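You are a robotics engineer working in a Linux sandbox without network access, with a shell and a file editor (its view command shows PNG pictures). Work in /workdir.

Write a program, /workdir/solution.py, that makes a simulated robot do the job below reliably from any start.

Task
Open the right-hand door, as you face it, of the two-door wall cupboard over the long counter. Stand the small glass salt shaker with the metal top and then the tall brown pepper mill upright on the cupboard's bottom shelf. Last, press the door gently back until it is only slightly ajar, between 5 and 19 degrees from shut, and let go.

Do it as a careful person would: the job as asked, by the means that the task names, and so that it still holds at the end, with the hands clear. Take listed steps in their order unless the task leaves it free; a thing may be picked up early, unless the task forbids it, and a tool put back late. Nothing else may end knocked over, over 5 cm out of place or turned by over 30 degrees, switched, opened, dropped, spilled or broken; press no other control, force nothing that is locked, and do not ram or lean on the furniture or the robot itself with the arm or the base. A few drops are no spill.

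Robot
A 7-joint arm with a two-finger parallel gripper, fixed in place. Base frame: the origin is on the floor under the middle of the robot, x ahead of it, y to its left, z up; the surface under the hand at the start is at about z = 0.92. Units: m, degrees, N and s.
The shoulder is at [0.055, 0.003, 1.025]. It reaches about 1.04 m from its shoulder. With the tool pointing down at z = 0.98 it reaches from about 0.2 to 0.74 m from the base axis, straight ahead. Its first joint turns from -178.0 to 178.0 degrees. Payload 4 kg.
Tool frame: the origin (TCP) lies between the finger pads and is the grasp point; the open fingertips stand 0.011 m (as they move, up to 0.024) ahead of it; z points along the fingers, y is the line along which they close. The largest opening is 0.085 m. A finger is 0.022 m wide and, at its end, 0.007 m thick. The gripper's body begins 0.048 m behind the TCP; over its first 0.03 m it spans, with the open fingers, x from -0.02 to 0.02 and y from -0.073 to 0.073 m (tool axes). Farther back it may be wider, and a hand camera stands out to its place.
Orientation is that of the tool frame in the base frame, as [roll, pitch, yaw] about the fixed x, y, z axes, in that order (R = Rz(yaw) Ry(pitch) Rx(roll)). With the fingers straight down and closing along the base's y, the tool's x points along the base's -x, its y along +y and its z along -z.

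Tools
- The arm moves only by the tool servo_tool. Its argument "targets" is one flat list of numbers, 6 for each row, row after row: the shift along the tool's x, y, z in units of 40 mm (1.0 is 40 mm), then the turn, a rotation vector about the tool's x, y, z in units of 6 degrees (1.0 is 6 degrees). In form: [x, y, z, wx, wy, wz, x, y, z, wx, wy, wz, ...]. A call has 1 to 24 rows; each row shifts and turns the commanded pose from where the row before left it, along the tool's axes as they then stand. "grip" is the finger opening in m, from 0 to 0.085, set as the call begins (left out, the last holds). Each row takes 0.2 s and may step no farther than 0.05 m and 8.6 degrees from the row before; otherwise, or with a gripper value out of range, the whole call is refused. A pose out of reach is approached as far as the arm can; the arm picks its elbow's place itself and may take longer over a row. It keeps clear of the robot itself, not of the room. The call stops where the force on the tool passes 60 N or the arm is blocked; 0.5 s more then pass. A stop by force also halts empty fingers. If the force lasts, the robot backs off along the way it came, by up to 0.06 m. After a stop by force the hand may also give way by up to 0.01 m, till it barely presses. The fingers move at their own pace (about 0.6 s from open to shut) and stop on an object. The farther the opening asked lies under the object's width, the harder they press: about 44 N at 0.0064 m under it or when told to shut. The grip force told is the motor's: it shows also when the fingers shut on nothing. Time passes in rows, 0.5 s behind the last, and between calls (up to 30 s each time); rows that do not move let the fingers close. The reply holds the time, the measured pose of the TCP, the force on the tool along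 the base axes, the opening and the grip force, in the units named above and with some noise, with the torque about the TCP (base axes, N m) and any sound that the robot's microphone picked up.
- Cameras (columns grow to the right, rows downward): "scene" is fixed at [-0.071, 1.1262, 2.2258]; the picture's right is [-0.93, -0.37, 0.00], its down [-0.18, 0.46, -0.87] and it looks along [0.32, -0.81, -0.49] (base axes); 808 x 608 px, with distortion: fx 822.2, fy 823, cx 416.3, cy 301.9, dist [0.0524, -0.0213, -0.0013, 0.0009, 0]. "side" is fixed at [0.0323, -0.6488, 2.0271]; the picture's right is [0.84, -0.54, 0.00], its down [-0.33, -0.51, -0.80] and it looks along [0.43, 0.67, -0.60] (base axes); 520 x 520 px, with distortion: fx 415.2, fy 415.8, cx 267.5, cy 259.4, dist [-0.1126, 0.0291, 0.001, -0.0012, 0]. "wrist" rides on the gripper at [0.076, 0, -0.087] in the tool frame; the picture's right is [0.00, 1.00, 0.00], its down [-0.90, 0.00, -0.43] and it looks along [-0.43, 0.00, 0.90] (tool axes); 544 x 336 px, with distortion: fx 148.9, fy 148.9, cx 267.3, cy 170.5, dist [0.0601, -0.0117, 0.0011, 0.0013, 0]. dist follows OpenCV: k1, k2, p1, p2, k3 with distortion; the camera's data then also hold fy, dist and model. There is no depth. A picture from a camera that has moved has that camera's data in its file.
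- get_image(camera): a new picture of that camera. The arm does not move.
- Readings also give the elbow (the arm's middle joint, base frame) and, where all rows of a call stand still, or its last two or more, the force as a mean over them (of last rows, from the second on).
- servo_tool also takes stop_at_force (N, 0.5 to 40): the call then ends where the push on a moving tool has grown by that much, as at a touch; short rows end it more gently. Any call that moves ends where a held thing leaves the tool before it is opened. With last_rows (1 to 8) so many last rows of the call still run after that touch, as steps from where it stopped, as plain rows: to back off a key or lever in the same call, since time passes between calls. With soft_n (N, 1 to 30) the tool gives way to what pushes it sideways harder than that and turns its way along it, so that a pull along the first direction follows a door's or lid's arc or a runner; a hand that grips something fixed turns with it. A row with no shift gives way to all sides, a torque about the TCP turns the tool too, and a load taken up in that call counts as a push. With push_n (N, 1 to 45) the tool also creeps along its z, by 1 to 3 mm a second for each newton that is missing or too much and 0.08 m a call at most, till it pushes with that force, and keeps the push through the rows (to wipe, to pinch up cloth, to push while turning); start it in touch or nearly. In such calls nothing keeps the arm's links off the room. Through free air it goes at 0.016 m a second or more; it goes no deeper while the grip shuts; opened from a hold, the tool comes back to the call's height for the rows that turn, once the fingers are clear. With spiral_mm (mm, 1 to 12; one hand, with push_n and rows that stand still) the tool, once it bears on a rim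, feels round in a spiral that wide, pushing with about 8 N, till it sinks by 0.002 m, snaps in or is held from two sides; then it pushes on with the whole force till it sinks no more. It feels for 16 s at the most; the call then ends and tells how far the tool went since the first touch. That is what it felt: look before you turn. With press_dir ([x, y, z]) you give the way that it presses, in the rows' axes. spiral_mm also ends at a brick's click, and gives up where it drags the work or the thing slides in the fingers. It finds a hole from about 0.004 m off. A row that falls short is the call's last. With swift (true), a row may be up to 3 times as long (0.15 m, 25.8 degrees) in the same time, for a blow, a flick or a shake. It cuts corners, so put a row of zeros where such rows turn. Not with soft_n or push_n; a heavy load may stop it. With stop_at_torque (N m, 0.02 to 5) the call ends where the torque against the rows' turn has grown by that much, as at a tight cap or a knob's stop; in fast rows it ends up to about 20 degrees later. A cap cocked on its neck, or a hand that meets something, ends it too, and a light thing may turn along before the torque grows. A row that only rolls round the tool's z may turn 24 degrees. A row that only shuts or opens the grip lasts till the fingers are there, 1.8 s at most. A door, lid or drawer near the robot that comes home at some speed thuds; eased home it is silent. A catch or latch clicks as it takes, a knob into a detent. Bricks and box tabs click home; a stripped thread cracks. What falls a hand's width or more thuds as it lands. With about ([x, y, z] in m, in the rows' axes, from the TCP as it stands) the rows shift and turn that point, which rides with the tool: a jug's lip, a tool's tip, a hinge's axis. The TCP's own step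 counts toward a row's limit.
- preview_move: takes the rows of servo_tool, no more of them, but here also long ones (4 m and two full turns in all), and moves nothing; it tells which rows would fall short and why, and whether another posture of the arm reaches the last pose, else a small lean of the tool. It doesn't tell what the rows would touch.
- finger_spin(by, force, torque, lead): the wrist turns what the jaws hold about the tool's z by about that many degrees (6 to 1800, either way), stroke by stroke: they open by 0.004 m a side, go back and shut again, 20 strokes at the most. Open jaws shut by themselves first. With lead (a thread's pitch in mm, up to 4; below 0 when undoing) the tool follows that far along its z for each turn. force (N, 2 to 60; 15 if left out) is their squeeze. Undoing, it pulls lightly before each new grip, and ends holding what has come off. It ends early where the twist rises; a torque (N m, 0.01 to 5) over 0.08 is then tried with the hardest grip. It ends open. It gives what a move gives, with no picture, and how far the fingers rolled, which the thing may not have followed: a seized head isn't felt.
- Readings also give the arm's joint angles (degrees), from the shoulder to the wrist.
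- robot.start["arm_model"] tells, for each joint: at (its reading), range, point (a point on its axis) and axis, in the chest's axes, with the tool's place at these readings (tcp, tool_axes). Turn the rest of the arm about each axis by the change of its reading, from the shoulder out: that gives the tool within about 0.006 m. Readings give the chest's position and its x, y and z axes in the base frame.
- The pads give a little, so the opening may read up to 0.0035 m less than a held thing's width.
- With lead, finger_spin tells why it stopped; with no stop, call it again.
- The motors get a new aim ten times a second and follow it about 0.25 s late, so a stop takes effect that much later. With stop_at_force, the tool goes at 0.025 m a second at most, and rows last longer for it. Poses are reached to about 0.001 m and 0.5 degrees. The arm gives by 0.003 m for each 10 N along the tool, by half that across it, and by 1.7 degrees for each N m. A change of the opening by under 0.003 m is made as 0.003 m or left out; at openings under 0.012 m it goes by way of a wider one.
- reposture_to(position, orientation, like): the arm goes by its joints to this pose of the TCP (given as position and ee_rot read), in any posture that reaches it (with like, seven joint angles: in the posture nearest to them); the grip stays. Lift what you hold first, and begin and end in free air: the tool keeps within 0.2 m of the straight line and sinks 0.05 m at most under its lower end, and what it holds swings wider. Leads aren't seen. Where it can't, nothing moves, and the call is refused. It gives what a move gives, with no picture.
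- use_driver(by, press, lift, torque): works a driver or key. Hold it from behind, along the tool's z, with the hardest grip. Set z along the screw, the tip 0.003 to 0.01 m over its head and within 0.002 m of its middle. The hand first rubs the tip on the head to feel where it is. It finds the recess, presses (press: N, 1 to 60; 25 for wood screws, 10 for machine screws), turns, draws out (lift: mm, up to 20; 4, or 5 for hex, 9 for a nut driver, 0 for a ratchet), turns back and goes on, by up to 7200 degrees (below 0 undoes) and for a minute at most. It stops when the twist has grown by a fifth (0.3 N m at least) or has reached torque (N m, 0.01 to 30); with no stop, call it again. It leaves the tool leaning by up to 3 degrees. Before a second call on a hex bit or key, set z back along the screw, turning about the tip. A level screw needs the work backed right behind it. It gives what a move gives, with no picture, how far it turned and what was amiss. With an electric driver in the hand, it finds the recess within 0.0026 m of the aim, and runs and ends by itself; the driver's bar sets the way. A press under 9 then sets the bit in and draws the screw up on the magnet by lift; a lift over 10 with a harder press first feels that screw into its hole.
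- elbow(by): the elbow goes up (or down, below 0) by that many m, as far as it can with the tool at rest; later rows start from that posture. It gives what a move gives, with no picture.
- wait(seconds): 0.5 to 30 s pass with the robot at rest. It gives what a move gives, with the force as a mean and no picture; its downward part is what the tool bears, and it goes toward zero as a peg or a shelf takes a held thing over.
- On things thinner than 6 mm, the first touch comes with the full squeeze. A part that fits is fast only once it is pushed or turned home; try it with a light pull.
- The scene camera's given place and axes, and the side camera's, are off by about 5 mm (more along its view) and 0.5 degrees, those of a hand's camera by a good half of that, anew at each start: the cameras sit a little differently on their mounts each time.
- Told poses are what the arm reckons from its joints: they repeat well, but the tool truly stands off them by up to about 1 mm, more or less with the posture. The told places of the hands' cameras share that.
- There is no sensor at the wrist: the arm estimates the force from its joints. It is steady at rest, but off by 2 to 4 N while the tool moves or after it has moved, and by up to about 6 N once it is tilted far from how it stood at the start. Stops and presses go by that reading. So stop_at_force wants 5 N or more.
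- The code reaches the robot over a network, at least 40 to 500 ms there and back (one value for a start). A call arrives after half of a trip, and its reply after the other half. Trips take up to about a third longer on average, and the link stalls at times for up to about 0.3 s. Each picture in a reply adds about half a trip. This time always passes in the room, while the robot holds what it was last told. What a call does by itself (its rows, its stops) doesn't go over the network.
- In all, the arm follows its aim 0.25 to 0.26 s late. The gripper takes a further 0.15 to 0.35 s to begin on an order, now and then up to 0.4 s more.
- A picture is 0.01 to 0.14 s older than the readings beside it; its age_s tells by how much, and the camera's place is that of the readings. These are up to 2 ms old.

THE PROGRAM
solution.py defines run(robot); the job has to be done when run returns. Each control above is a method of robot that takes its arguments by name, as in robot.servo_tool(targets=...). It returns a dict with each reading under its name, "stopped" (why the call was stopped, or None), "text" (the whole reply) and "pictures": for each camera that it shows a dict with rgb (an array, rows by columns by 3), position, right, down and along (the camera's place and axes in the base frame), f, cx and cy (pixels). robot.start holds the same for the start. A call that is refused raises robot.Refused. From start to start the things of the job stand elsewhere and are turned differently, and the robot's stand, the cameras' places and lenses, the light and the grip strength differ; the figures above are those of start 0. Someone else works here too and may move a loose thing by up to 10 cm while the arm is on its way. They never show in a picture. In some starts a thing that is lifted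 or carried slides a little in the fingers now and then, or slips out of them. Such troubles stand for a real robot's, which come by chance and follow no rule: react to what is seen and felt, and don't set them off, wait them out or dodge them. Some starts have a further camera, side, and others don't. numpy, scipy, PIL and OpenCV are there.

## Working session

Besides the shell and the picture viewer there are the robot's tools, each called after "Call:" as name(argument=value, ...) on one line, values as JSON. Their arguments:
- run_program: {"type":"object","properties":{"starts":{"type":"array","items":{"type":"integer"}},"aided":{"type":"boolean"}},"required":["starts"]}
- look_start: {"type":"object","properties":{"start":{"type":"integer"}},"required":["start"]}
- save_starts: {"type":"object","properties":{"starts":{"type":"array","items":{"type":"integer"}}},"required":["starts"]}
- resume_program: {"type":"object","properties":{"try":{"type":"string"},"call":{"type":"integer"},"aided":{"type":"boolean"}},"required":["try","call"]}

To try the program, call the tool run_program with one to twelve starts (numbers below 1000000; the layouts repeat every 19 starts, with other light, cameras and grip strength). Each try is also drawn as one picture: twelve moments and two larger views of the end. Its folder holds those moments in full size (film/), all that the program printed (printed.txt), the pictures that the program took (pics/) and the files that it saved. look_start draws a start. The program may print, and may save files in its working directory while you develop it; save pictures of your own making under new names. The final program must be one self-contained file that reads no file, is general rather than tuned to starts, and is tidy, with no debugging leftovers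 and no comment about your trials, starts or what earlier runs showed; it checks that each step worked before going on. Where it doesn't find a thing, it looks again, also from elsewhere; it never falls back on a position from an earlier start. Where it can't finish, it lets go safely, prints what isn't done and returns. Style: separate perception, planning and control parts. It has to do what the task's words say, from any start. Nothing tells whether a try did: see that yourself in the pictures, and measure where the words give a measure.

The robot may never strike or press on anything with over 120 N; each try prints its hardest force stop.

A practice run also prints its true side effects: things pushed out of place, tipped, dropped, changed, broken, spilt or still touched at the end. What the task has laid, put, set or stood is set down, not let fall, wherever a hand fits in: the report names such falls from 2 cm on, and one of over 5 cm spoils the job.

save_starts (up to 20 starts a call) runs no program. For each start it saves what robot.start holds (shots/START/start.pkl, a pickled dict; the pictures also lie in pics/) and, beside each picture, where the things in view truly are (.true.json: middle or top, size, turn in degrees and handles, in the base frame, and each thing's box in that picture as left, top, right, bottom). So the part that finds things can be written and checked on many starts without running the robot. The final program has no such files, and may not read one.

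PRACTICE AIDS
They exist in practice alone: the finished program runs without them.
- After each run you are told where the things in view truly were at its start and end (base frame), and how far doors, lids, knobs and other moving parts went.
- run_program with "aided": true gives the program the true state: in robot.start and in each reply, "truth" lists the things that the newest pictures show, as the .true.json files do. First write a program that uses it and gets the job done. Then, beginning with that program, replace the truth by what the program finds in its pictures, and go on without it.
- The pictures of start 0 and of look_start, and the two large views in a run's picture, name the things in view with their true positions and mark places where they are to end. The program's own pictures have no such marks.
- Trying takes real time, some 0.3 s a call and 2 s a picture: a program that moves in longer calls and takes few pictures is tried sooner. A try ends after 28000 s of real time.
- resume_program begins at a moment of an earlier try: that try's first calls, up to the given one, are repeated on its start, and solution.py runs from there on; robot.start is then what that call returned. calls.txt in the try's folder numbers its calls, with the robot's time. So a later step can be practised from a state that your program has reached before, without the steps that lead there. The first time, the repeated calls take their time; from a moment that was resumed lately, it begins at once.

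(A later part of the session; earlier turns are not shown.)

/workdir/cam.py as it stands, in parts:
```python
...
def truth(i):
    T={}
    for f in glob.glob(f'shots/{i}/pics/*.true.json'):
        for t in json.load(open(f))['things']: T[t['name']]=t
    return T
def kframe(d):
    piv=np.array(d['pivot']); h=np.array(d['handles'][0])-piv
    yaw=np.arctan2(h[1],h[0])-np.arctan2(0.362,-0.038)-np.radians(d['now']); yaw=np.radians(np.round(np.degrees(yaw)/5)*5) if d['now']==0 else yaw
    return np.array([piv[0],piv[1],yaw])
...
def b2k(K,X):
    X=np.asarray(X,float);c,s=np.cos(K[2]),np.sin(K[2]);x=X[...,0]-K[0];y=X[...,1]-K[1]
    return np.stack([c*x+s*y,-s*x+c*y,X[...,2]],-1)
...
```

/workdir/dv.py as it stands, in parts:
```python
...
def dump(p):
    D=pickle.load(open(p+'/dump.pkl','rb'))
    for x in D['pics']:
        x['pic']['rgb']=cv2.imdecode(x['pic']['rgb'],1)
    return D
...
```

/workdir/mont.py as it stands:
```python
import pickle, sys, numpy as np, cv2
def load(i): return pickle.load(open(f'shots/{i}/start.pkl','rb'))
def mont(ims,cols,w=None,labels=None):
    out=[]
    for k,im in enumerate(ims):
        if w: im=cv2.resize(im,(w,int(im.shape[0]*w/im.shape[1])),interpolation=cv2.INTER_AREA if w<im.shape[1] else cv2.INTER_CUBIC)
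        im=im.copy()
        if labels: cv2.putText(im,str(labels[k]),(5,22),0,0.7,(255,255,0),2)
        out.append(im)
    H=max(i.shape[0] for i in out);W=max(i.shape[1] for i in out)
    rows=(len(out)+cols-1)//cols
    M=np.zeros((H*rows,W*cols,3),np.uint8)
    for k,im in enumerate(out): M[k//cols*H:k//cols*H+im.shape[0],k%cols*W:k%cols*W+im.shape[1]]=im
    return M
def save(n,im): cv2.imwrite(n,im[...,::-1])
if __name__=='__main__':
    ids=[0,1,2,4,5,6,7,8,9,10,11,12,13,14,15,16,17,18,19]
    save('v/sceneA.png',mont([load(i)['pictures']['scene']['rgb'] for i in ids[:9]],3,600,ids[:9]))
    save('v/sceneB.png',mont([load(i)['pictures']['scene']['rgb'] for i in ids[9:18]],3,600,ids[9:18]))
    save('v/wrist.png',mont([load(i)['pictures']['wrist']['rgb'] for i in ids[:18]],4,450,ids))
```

```bash
cd /workdir && sed -n 300,412p src/c_planning.py; cat o1.txt o2.txt | cut -c1-330
```

```text
class Pick(Manoeuvre):
    """Come down to a standing item, grip it from the side and lift it.

    Chosen are the heading, how far the item is brought in from the counter's edge on its way up,
    and, for the look from above that comes first, how far back and how much steeper the hand is.
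    """
    HIGH, NEAR, GRIP = 0, 4, 6
    HIGH_Z, LIFT = 1.16, 0.21
    FREE_BEHIND = 0.055         # so far behind the grip the counter is taken to be free

    def __init__(self, room, item, dip):
        self.kitchen, self.item, self.spot, self.dip = room.kitchen, item, room.spots[item], dip
        self.hand = Hand(item.grip_width, item, dip, item.grip_height)
        self.gap = FULL_GAP
        inward = max(COUNTER_FRONT + 0.14 - self.kitchen.from_base(self.spot.foot)[0], 0)
        self.bounds = ((-np.pi, np.pi), (0.0, inward), (0.09, 0.16), (10 * DEG, 40 * DEG))

    def approach(self, choice):
        grip = vectors(*self.spot.point(self.item.grip_height), choice[..., :1], self.dip)
        share = np.array([1.0, 0.72, 0.45, 0.2, 0.03, 0.0, 0.0])
        back = np.array([0.085, 0.085, 0.085, 0.08, 0.06, 0.03, 0.0]) + share * (choice[..., 2:3] - 0.085)
        poses = shifted(grip, back, share * (self.HIGH_Z - grip[..., 2]))
        poses[..., 4] += share * choice[..., 3:4]
        return poses

    def path(self, choice):
        approach = self.approach(choice)
        rise = vectors(choice[..., 1:2] * [0.0, 0.3, 0.7, 1.0, 1.0], 0.0, self.LIFT * np.array([0.1, 0.3, 0.5, 0.75, 1]))
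        lift = approach[..., -1:, :] + vectors(*np.moveaxis(turned(rise, self.kitchen.yaw), -1, 0), 0.0, 0.0)
        return np.concatenate([approach, lift], -2)

    def dislike(self, choice):
        _, inward, back, steeper = choice.T
        return 12.0 * (self.bounds[1][1] - inward) + 60.0 * (back - 0.13) ** 2 + 3.0 * (steeper - 25 * DEG) ** 2

    def stages(self, room):
        behind = self.kitchen.from_base(self.spot.point(self.item.grip_height))[0] + self.FREE_BEHIND
        room = replace(room, clutter=max(room.clutter, behind))
        return ([(room, Hand(self.gap))] * (self.NEAR + 1) + [(room.without(self.item), Hand(self.gap))] * 2
                + [(room.without(self.item), self.hand)] * 5)


class PickLying(Pick):
    """Grip a lying item from above, so that it stands upright once the hand is at the given dip."""
    FREE_BEHIND = 0.16

    def __init__(self, room, item, dip):
        super().__init__(room, item, dip)
        self.gap = min(item.grip_width + 0.03, FULL_GAP)
        self.bounds = ((np.arctan2(self.spot.axis[1], self.spot.axis[0]),) * 2,) + self.bounds[1:]

    def approach(self, choice):
        x, y, z = self.spot.point(self.item.grip_height)
        z = z + max(0.028 - self.item.grip_width / 2, 0)      # keeps the fingertips off the counter
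        heights = np.r_[np.linspace(self.HIGH_Z, z + 0.07, self.NEAR + 1), z + 0.035, z]
        return vectors(x, y, heights, choice[..., :1], self.dip + np.arccos(self.spot.axis[2]))


class Place(Manoeuvre):
    """Carry the held item in over the shelf, set it down and draw back.

    Chosen are its place in the kitchen frame, and the heading.
    """
    OVER, DOWN = 5, 6
    SURFACE = SHELF_Z

    def __init__(self, room, hand, lane):
        self.kitchen, self.hand = room.kitchen, hand
        self.gap = hand.item.grip_width + 0.02
        self.bounds = ((0.048 + hand.item.radius, 0.12), lane, (-40 * DEG, 40 * DEG))

    def spot(self, choice):
        return Spot(self.kitchen.to_base([choice[0], choice[1], self.SURFACE]))

    def down(self, choice):
        x, y, heading = choice[..., :1], choice[..., 1:2], choice[..., 2:3]
        return self.kitchen.pose(vectors(x, y, self.SURFACE + self.hand.drop), heading, self.hand.dip)

    def path(self, choice):
        back = np.r_[np.linspace(1, 0, self.OVER + 1), 0.0, 0.25, 0.5, 0.75, 1.0]
        up = np.array([1.0, 1.0, 1.0, 1.0, 0.75, 0.5, 0.0, 0.1, 0.3, 0.6, 0.9])
        return shifted(self.down(choice), back * (choice[..., :1] + 0.07) / np.cos(choice[..., 2:3]),
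                       up * self.hand.item.hover)

    def dislike(self, choice):
        x, y, heading = choice.T
        leave_room = 10.0 * (self.bounds[1][1] - y) if self.hand.item is SALT else 0.0
        return 30.0 * np.maximum(0.10 - x, 0) + 0.5 * heading ** 2 + leave_room

    def stages(self, room):
        return [(room, self.hand)] * (self.OVER + 1) + [(room, Hand(self.gap))] * 5


class SetDown(Place):
    """Stand the held item on the free part of the counter, and draw back and up."""
    SURFACE = COUNTER_Z

    def __init__(self, room, hand):
        super().__init__(room, hand, (-0.2, 0.5))
        self.bounds = ((-0.34, -0.22), self.bounds[1], (-150 * DEG, 150 * DEG))

    def path(self, choice):
        back = np.r_[np.zeros(self.DOWN + 1), 0.04, 0.08, 0.1, 0.1]
        up = np.array([0.22, 0.175, 0.13, 0.09, 0.05, 0.015, 0.0, 0.005, 0.03, 0.12, 0.22])
        return shifted(self.down(choice), back, up)

    def dislike(self, choice):
        reach = np.linalg.norm(self.down(choice)[:, 0, :2], axis=1)
        return 10.0 * np.maximum(np.abs(reach - 0.5) - 0.05, 0)


View 4.5/0.0 L3E1 3s [ 0.61 -0.42  0.31] [ -55.   40. -146.  125.  138.   65. -101.]
[[ 0.38  0.01  1.17  2.97  1.92  1.36]
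 [ 0.41 -0.07  1.18  4.96  1.15   nan]
 [ 0.39  0.24  1.48  6.89 -0.42   nan]]
Pull 1.0/0.3 L1E1 2s [ 1.75  0.32  0.12 -0.43] [ -72.   65. -126.   44.  143.  -98. -145.]
[[ 0.46  0.32  1.55  0.32 -0.43  1.43]]
5 View 4.5/0.0 L3E1 3s | Pull 1.0/0.3 L1E1 2s | 100 | FAIL 0
View 2.7/0.0 L3E0 2s [ 0.09 -0.35  0.32] [  33.   -8.  -35.  107.  112.   68. -110.]
[[ 0.33  0.17  1.18  2.12  1.51   nan]
 [ 0.61  0.32  1.35  0.16  0.48   nan]
 [ 0.42  0.27  1.49  0.09 -0.35   nan]]
Pull 0.8/0.3 L1E0 2s [ 1.75  0.15 -0.86 -0.1 ] [ 89. -58.  22.  31.  24.  99.  27.]
[[ 0.55  0.24  1.55  0.15 -0.1    nan]]
Pick 5.4/3.6 L1E1 6s [1.36 0.05 0.12 0.35] [ 91. -84.  54. 118.  12.  53.  46.]
[[ 0.28 -0.07  1.16  1.36  0.49  1.14]]
Plac 4.9/2.6 L1E0 1s [0.07 0.31 0.13] [ 49.   6.  26.  56.  23.  40. -23.]
[[0.65 0.19 1.55 0.13 0.14  nan]]
Pick 1.9/0.3 L3E0 5s [0.89 0.   0.1  0.49] [ 61. -52.  91. 119. -48.  60. 112.]
[[ 0.69  0.12  1.39  0.32  0.43   nan]
 [ 0.44 -0.08  1.2   0.39  0.28   nan]
 [ 0.34 -0.16  1.16  0.89  0.43   nan]]
Plac 4.5/1.6 L1E0 1s [ 0.1   0.16 -0.23] [   8.    7.  -28.   61. -102.  -50.  117.]
[[ 0.65  0.1   1.58 -0.23 -0.05   nan]]
Pres 2.2/0.1 L3E0 3s [ 0.28 -0.27  0.08 -0.56] [146. -65.  46. 119. -16. -78. 106.]
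[[ 0.59  0.08  1.55 -0.35 -0.56   nan]
 [ 0.44 -0.08  1.2   0.44  0.6    nan]
 [ 0.46 -0.24  1.48  1.48 -0.56   nan]]
6 View 2.7/0.0 L3E0 2s | Pull 0.8/0.3 L1E0 2s | 100 | Pick 5.4/3.6 L1E1 6s | Plac 4.9/2.6 L1E0 1s | d8 | Pick 1.9/0.3 L3E0 5s | Plac 4.5/1.6 L1E0 1s | d-3 | Pres 2.2/0.1 L3E0 3s
View 2.8/0.0 L3E1 3s [ 0.56 -0.32  0.33] [-127.   53. -152.  117.  -41.    6.   63.]
[[ 0.33  0.15  1.18  2.78  1.84  1.42]
 [ 0.37  0.14  1.17  1.6   1.09   nan]
 [ 0.35  0.04  1.49  0.56 -0.32   nan]]
Pull 0.8/0.4 L1E0 2s [ 1.75  0.3  -0.82 -0.45] [-101.   65. -129.   29.  -19.   96.   39.]
[[ 0.46  0.13  1.55  0.3  -0.45   nan]]
Pick 4.2/0.5 L3E1 8s [-1.14  0.    0.1   0.7 ] [ -97.  -27. -145.   95.   52.   99. -120.]
[[ 0.41 -0.37  1.19 -0.5   0.56  1.32]
 [ 0.58 -0.04  1.37 -0.97  0.36   nan]
 [ 0.35  0.21  1.16 -1.14  0.94   nan]]
Plac 4.2/1.4 L3E0 1s [0.1  0.32 0.24] [ -76.   22. -130.   61.   52.   60.  -23.]
[[ 0.43  0.08  1.21 -1.06  0.03   nan]
 [ 0.52 -0.11  1.25 -0.93  0.03   nan]
 [ 0.55  0.08  1.55  0.24  0.24   nan]]
Pick 1.8/0.3 L2E1 5s [0.54 0.   0.15 0.44] [-130.   83. -118.  117.    0.   42.   62.]
[[ 0.56 -0.04  1.31  0.3   0.26   nan]
 [ 0.21 -0.26  1.16  0.54  0.39  1.16]]
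Plac 3.2/1.6 L1E0 1s [0.1  0.22 0.12] [-146.   16. -150.   79.   -7.   22.   14.]
[[ 0.55  0.    1.58  0.12 -0.05   nan]]
Pres 2.3/0.6 L2E0 3s [ 0.26 -0.52 -0.01 -0.51] [ -99.   41. -142.  127.  -24.  -50.   58.]
[[ 0.2  -0.18  1.21  0.53  0.26   nan]
 [ 0.38 -0.34  1.49  1.22 -0.51   nan]]
8 View 2.8/0.0 L3E1 3s | Pull 0.8/0.4 L1E0 2s | 100 | Pick 4.2/0.5 L3E1 8s | Plac 4.2/1.4 L3E0 1s | d14 | Pick 1.8/0.3 L2E1 5s | Plac 3.2/1.6 L1E0 1s | d-3 | Pres 2.3/0.6 L2E0 3s
View 3.3/0.1 L4E0 3s [ 0.25 -0.33  0.34] [  4. -50. -12. 121. -61.  -0.  52.]
[[ 0.34  0.14  1.18  1.97  1.24   nan]
 [ 0.47  0.21  1.17  1.78  0.89   nan]
 [ 0.44  0.38  1.23  1.11  1.04   nan]
 [ 0.31  0.12  1.49  0.25 -0.33   nan]]
Pull 0.7/0.5 L1E0 2s [ 1.75  0.22 -0.83 -0.43] [ 79. -66.  38.  29.  -7.  97.  34.]
[[ 0.45  0.14  1.55  0.22 -0.43   nan]]
Pick 3.7/0.4 L4E1 10s [-0.26  0.    0.14  0.58] [  82.   21.  -13.  100.   72.  101. -126.]
[[ 0.09 -0.25  1.49  0.79 -0.41  1.1 ]
 [ 0.27  0.29  1.17  1.06  1.26   nan]
 [ 0.27  0.4   1.2   0.52  1.43   nan]
 [ 0.2   0.37  1.16 -0.26  0.82   nan]]
Plac 3.1/1.4 L1E0 1s [ 0.1   0.29 -0.05] [ 70.  -6.  30.  60.  50.  63. -37.]
[[ 0.55  0.11  1.55 -0.05  0.24   nan]]
Pick 1.8/0.2 L3E0 6s [1.65 0.   0.12 0.45] [100. -64.  77. 113. -26.  59.  88.]
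[[0.49 0.27 1.32 0.43 0.77  nan]
 [0.52 0.32 1.25 0.55 0.84  nan]
 [0.37 0.01 1.16 1.65 0.48  nan]]
Plac 3.8/1.8 L1E0 1s [0.1  0.19 0.03] [ -6. -13.   0.  73. -16.  33.  14.]
[[ 0.55 -0.01  1.58  0.03  0.03   nan]]
Pres 2.2/0.6 L3E0 3s [ 0.26 -0.61 -0.03 -0.5 ] [ 76. -41.  31. 129. -30. -50.  60.]
[[ 0.36 -0.06  1.44  0.07 -0.14   nan]
 [ 0.36 -0.23  1.32  0.48 -0.42   nan]
 [ 0.38 -0.34  1.49  1.14 -0.5    nan]]
11 View 3.3/0.1 L4E0 3s | Pull 0.7/0.5 L1E0 2s | 100 | Pick 3.7/0.4 L4E1 10s | Plac 3.1/1.4 L1E0 1s | d14 | Pick 1.8/0.2 L3E0 6s | Plac 3.8/1.8 L1E0 1s | d2 | Pres 2.2/0.6 L3E0 3s
View 3.3/0.1 L3E0 3s [ 0.56 -0.35  0.34] [-122.   56. -152.  120.   50.    1.  -26.]
[[ 0.33 -0.19  1.18  3.86  1.31   nan]
 [ 0.41 -0.35  1.3   5.99  0.67   nan]
 [ 0.35  0.03  1.48  6.85 -0.35   nan]]
Pull 1.8/0.6 L2E1 3s [ 1.75  0.29 -0.67 -0.54] [ -90.   69. -151.   26.   -0.   96.   31.]
[[ 0.49 -0.06  1.53  0.5  -1.04  1.25]
 [ 0.46  0.13  1.55  0.29 -0.54   nan]]
14 View 3.3/0.1 L3E0 3s | Pull 1.8/0.6 L2E1 3s | 100 | FAIL 0
View 2.9/0.1 L3E0 3s [ 0.49 -0.32  0.34] [ 19. -46. -14. 120. -53.  -5.  43.]
[[ 0.38  0.02  1.17  2.98  2.     nan]
 [ 0.21  0.17  1.17  2.04  1.26   nan]
 [ 0.29  0.2   1.49  0.49 -0.32   nan]]
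Pull 0.7/0.3 L1E0 2s [ 1.75  0.31 -0.68 -0.43] [ 73. -76.  25.  67.  -6.  72.  25.]
[[ 0.41  0.27  1.55  0.31 -0.43   nan]]
from [[ 73. -76.  25.  67.  -6.  72.  25.]]
  opt 0.6 [-1.84  0.03  0.09  0.26] [-88. -57. -70.  97.   8.  97. -80.] [0.04 0.36 1.25]
  opt 0.8 [-1.86  0.02  0.13  0.31] [ 94.  57. 110.  94.   6. 103. -81.] [0.05 0.36 1.25]
from [[ 73. -76.  25.  67.  -6.  72.  25.]]
  opt 2.1 [-1.84  0.02  0.14  0.35] [-88. -58. -76.  89.   7. 104. -83.] [0.04 0.36 1.24]
  opt 2.4 [-1.85  0.01  0.15  0.35] [ 94.  59. 106.  90.   6. 106. -83.] [0.05 0.36 1.24]
16 View 2.9/0.1 L3E0 3s | Pull 0.7/0.3 L1E0 2s | 100 | fail pick | fail pick | FAIL 2
```

```bash
cd /workdir && python3 mont.py && python3 -c "
from cam import *
st=load(0)
print(st.keys())
print({k:(v if k!='rgb' else v.shape) for k,v in st['pictures']['wrist'].items()})
print([ (i,'side' in load(i)['pictures']) for i in [0,1,2]+list(range(4,22))+list(range(23,41))])
T=truth(0)
for k,v in T.items(): print(k,{a:b for a,b in v.items() if a in('centre','size','box','tilt','top','foot_top_z')})
"
```

```text
dict_keys(['stopped', 'text', 't', 'position', 'ee_rot', 'force', 'wrist_torque', 'finger_gap', 'finger_force', 'joint angles', 'elbow', 'chest position', 'chest axes', 'pictures', 'arm_model'])
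{'position': array([ 0.2948, -0.0447,  1.2157]), 'right': array([3.2e-03, 1.0e+00, 1.0e-04]), 'down': array([ 0.9023, -0.0029,  0.4311]), 'along': array([ 0.4311, -0.0012, -0.9023]), 'f': 148.9, 'cx': 267.3, 'cy': 170.5, 'fy': 148.9, 'dist': array([ 0.0601, -0.0117,  0.0011,  0.0013,  0.    ]), 'model': 'radial', 'age_s': 0.038, 'rgb': (336, 544, 3)}
[(0, True), (1, True), (2, True), (4, True), (5, True), (6, True), (7, True), (8, True), (9, True), (10, True), (11, True), (12, True), (13, True), (14, True), (15, True), (16, True), (17, True), (18, True), (19, True), (20, True), (21, True), (23, True), (24, True), (25, True), (26, True), (27, True), (28, True), (29, True), (30, True), (31, True), (32, True), (33, True), (34, True), (35, True), (36, True), (37, True), (38, True), (39, True), (40, True)]
right pantry cupboard door {'centre': [0.727, -0.099, 1.818], 'box': [160, -14, 315, 332]}
salt shaker {'centre': [0.493, -0.118, 0.964], 'size': [0.042, 0.042, 0.088], 'tilt': 0, 'foot_top_z': [0.92, 1.008], 'box': [370, 480, 389, 519]}
pepper mill {'centre': [0.324, -0.163, 1.01], 'size': [0.056, 0.056, 0.18], 'tilt': 0, 'foot_top_z': [0.92, 1.1], 'box': [446, 455, 472, 528]}
kitchen scale tare button {'centre': [0.591, -0.013, 0.939], 'box': [314, 523, 323, 530]}
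kitchen scale {'centre': [0.675, 0.045, 0.929], 'size': [0.17, 0.22, 0.018], 'tilt': 0, 'foot_top_z': [0.92, 0.938], 'box': [207, 498, 332, 578]}
stoneware mixing bowl {'centre': [0.69, -0.2, 0.977], 'size': [0.24, 0.236, 0.115], 'tilt': 0, 'foot_top_z': [0.92, 1.035], 'box': [263, 399, 368, 485]}
```

View /workdir/v/sceneA.png

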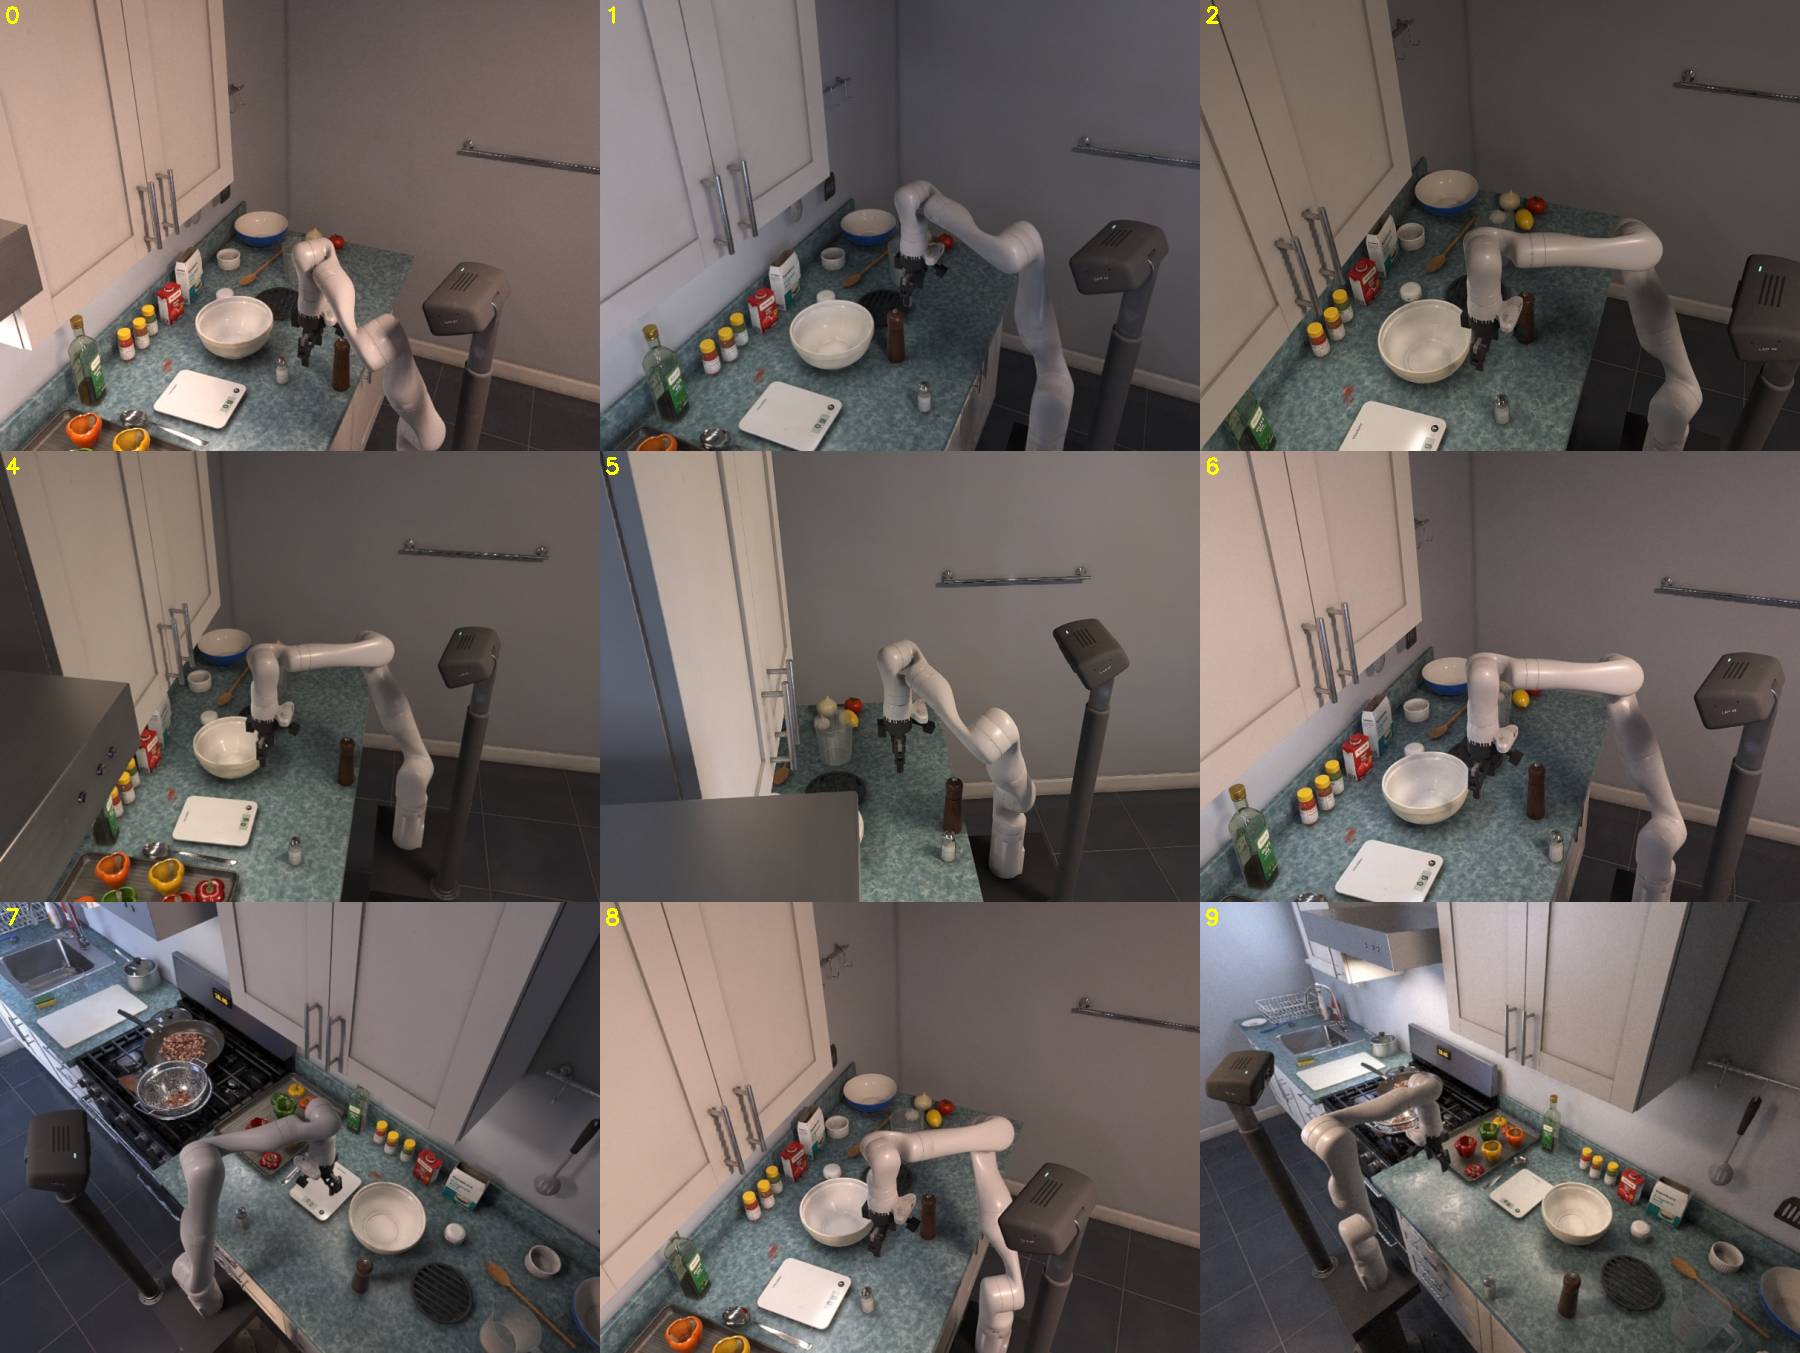

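View /workdir/v/wrist.png

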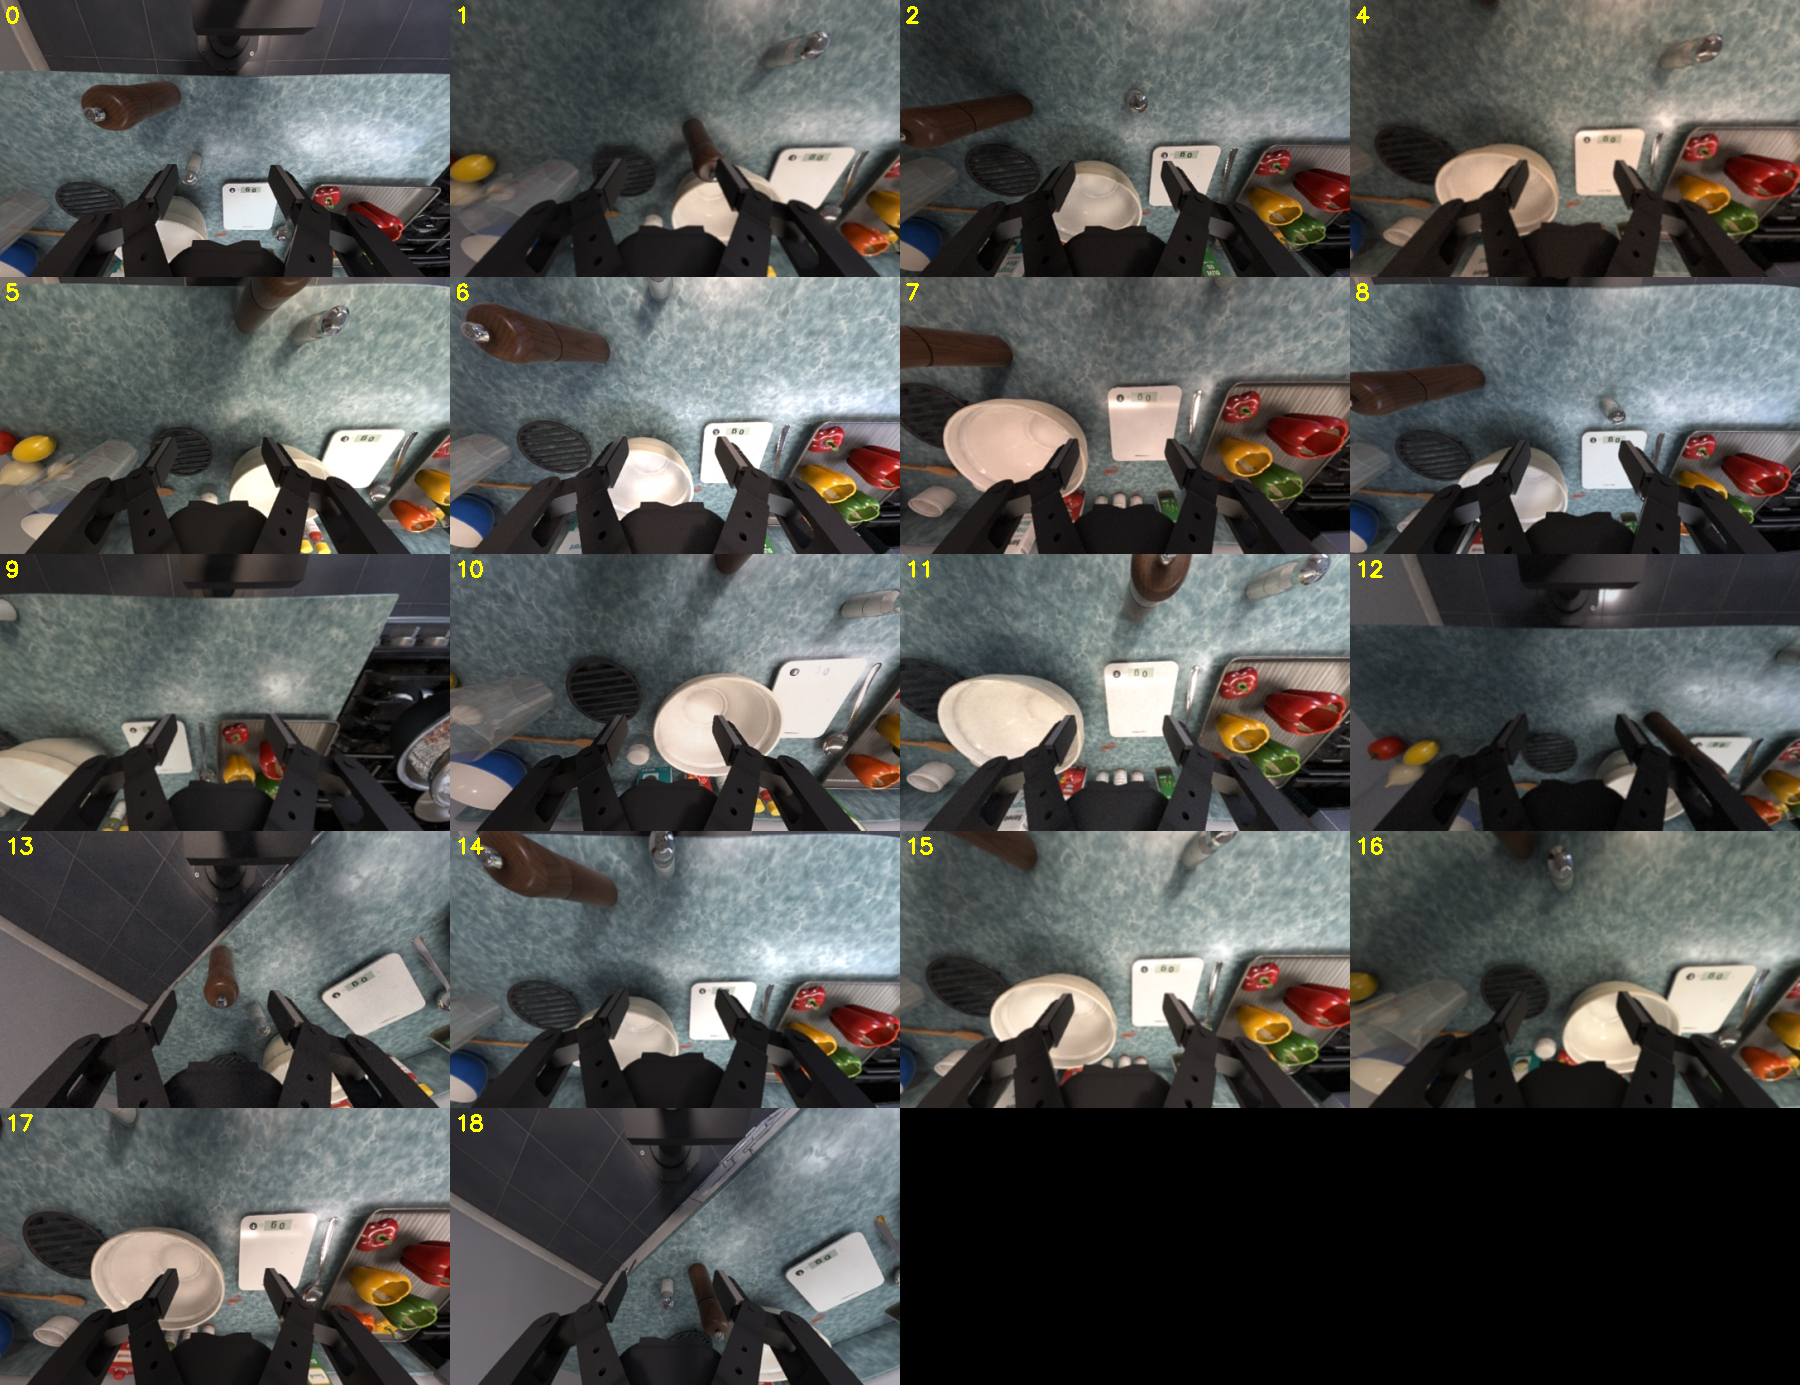

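```bash
cd /workdir && python3 -c "
from cam import *
ids=[0,1,2]+list(range(4,19))
save('v/side.png',mont([load(i)['pictures']['side']['rgb'] for i in ids],6,300,ids))
for i in ids:
    st=load(i); K=kframe(truth(i)['right pantry cupboard door'])
    print(i,K.round(3),b2k(K,st['position']).round(2),[ (n,b2k(K,p['position']).round(2).tolist(),p['rgb'].shape[:2],round(p['f'])) for n,p in st['pictures'].items() if n!='wrist'])
"; for r in runs/007*; do python3 -c "
import pickle,sys
D=pickle.load(open('$r/dump.pkl','rb')); print('$r',[x['cam'] for x in D['pics'] if x['tag']=='start'],len(D['pics']))"; done
```

```text
0 [ 0.718 -0.298 -0.   ] [-0.35  0.25  1.13] [('scene', [-0.79, 1.42, 2.23], (608, 808), 822), ('side', [-0.69, -0.35, 2.03], (520, 520), 415)]
1 [ 0.718 -0.098 -0.   ] [-0.23 -0.02  1.13] [('scene', [-0.72, 1.12, 2.07], (608, 808), 729), ('side', [-0.29, -0.54, 2.2], (520, 520), 416)]
2 [ 0.718 -0.098 -0.   ] [-0.23  0.17  1.13] [('scene', [-0.55, 0.96, 2.24], (608, 808), 804), ('side', [-0.31, -0.38, 2.24], (520, 520), 391)]
4 [ 0.668 -0.148  0.   ] [-0.18  0.25  1.13] [('scene', [-0.52, 1.53, 2.3], (608, 808), 822), ('side', [-0.22, -0.54, 2.09], (520, 520), 406)]
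5 [0.618 0.002 0.   ] [-0.25 -0.04  1.13] [('scene', [-0.16, 1.26, 2.14], (608, 808), 822), ('side', [-0.47, -0.46, 2.14], (520, 520), 422)]
6 [ 0.718 -0.098 -0.   ] [-0.23  0.17  1.13] [('scene', [-0.63, 1.18, 2.06], (608, 808), 762), ('side', [-0.37, -0.53, 2.06], (520, 520), 408)]
7 [ 0.618 -0.398  0.   ] [-0.13  0.29  1.13] [('scene', [-0.65, -0.18, 2.27], (608, 808), 581), ('side', [-0.16, 1.08, 2.27], (520, 520), 476)]
8 [ 0.618 -0.198  0.   ] [-0.25  0.23  1.13] [('scene', [-0.65, 1.0, 2.23], (608, 808), 700), ('side', [-0.25, -0.41, 2.31], (520, 520), 404)]
9 [ 0.668 -0.548  0.   ] [-0.29  0.53  1.13] [('scene', [-0.76, -0.31, 1.98], (608, 808), 479), ('side', [-0.15, 1.54, 2.18], (520, 520), 629)]
10 [ 0.618 -0.098  0.   ] [-0.13  0.01  1.13] [('scene', [-0.71, 0.79, 2.32], (608, 808), 700), ('side', [-0.28, 1.24, 2.15], (520, 520), 549)]
11 [ 0.618 -0.198  0.   ] [-0.13  0.29  1.13] [('scene', [-0.6, 1.56, 2.18], (608, 808), 734), ('side', [-0.2, -1.02, 2.18], (520, 520), 459)]
12 [ 0.718  0.102 -0.   ] [-0.34 -0.09  1.13] [('scene', [-0.73, 0.79, 2.31], (608, 808), 639), ('side', [-0.2, 1.06, 2.31], (520, 520), 511)]
13 [0.789 0.155 0.785] [-0.42  0.17  1.13] [('scene', [-0.26, -0.33, 2.28], (608, 808), 654), ('side', [-0.29, 1.02, 2.28], (520, 520), 599)]
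14 [ 0.618 -0.198  0.   ] [-0.24  0.2   1.13] [('scene', [-0.45, 1.3, 2.03], (608, 808), 770), ('side', [-0.71, -0.71, 2.22], (520, 520), 544)]
15 [ 0.668 -0.148  0.   ] [-0.18  0.22  1.13] [('scene', [-0.9, 1.0, 2.02], (608, 808), 621), ('side', [-0.44, -0.57, 1.96], (520, 520), 422)]
16 [ 0.568 -0.048 -0.   ] [-0.2  -0.    1.13] [('scene', [-0.79, 1.14, 1.96], (608, 808), 819), ('side', [-0.59, 1.96, 2.32], (520, 520), 629)]
17 [ 0.618 -0.298  0.   ] [-0.13  0.21  1.13] [('scene', [-0.43, -0.41, 2.22], (608, 808), 455), ('side', [-0.14, 1.17, 2.04], (520, 520), 602)]
18 [0.789 0.226 0.785] [-0.45  0.13  1.13] [('scene', [-0.32, 1.19, 2.13], (608, 808), 822), ('side', [-0.3, -0.5, 2.13], (520, 520), 406)]
runs/007_start39 ['scene', 'wrist', 'side'] 17
runs/007_start40 ['scene', 'wrist', 'side'] 27
runs/007_start42 ['scene', 'wrist', 'side'] 32
runs/007_start43 ['scene', 'wrist', 'side'] 17
runs/007_start44 ['scene', 'wrist', 'side'] 28
runs/007_start45 ['scene', 'wrist', 'side'] 28
runs/007_start46 ['scene', 'wrist', 'side'] 32
runs/007_start47 ['scene', 'wrist', 'side'] 32
runs/007_start48 ['scene', 'wrist', 'side'] 10
runs/007_start49 ['scene', 'wrist', 'side'] 32
runs/007_start50 ['scene', 'wrist', 'side'] 10
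runs/007_start51 ['scene', 'wrist', 'side'] 32
```

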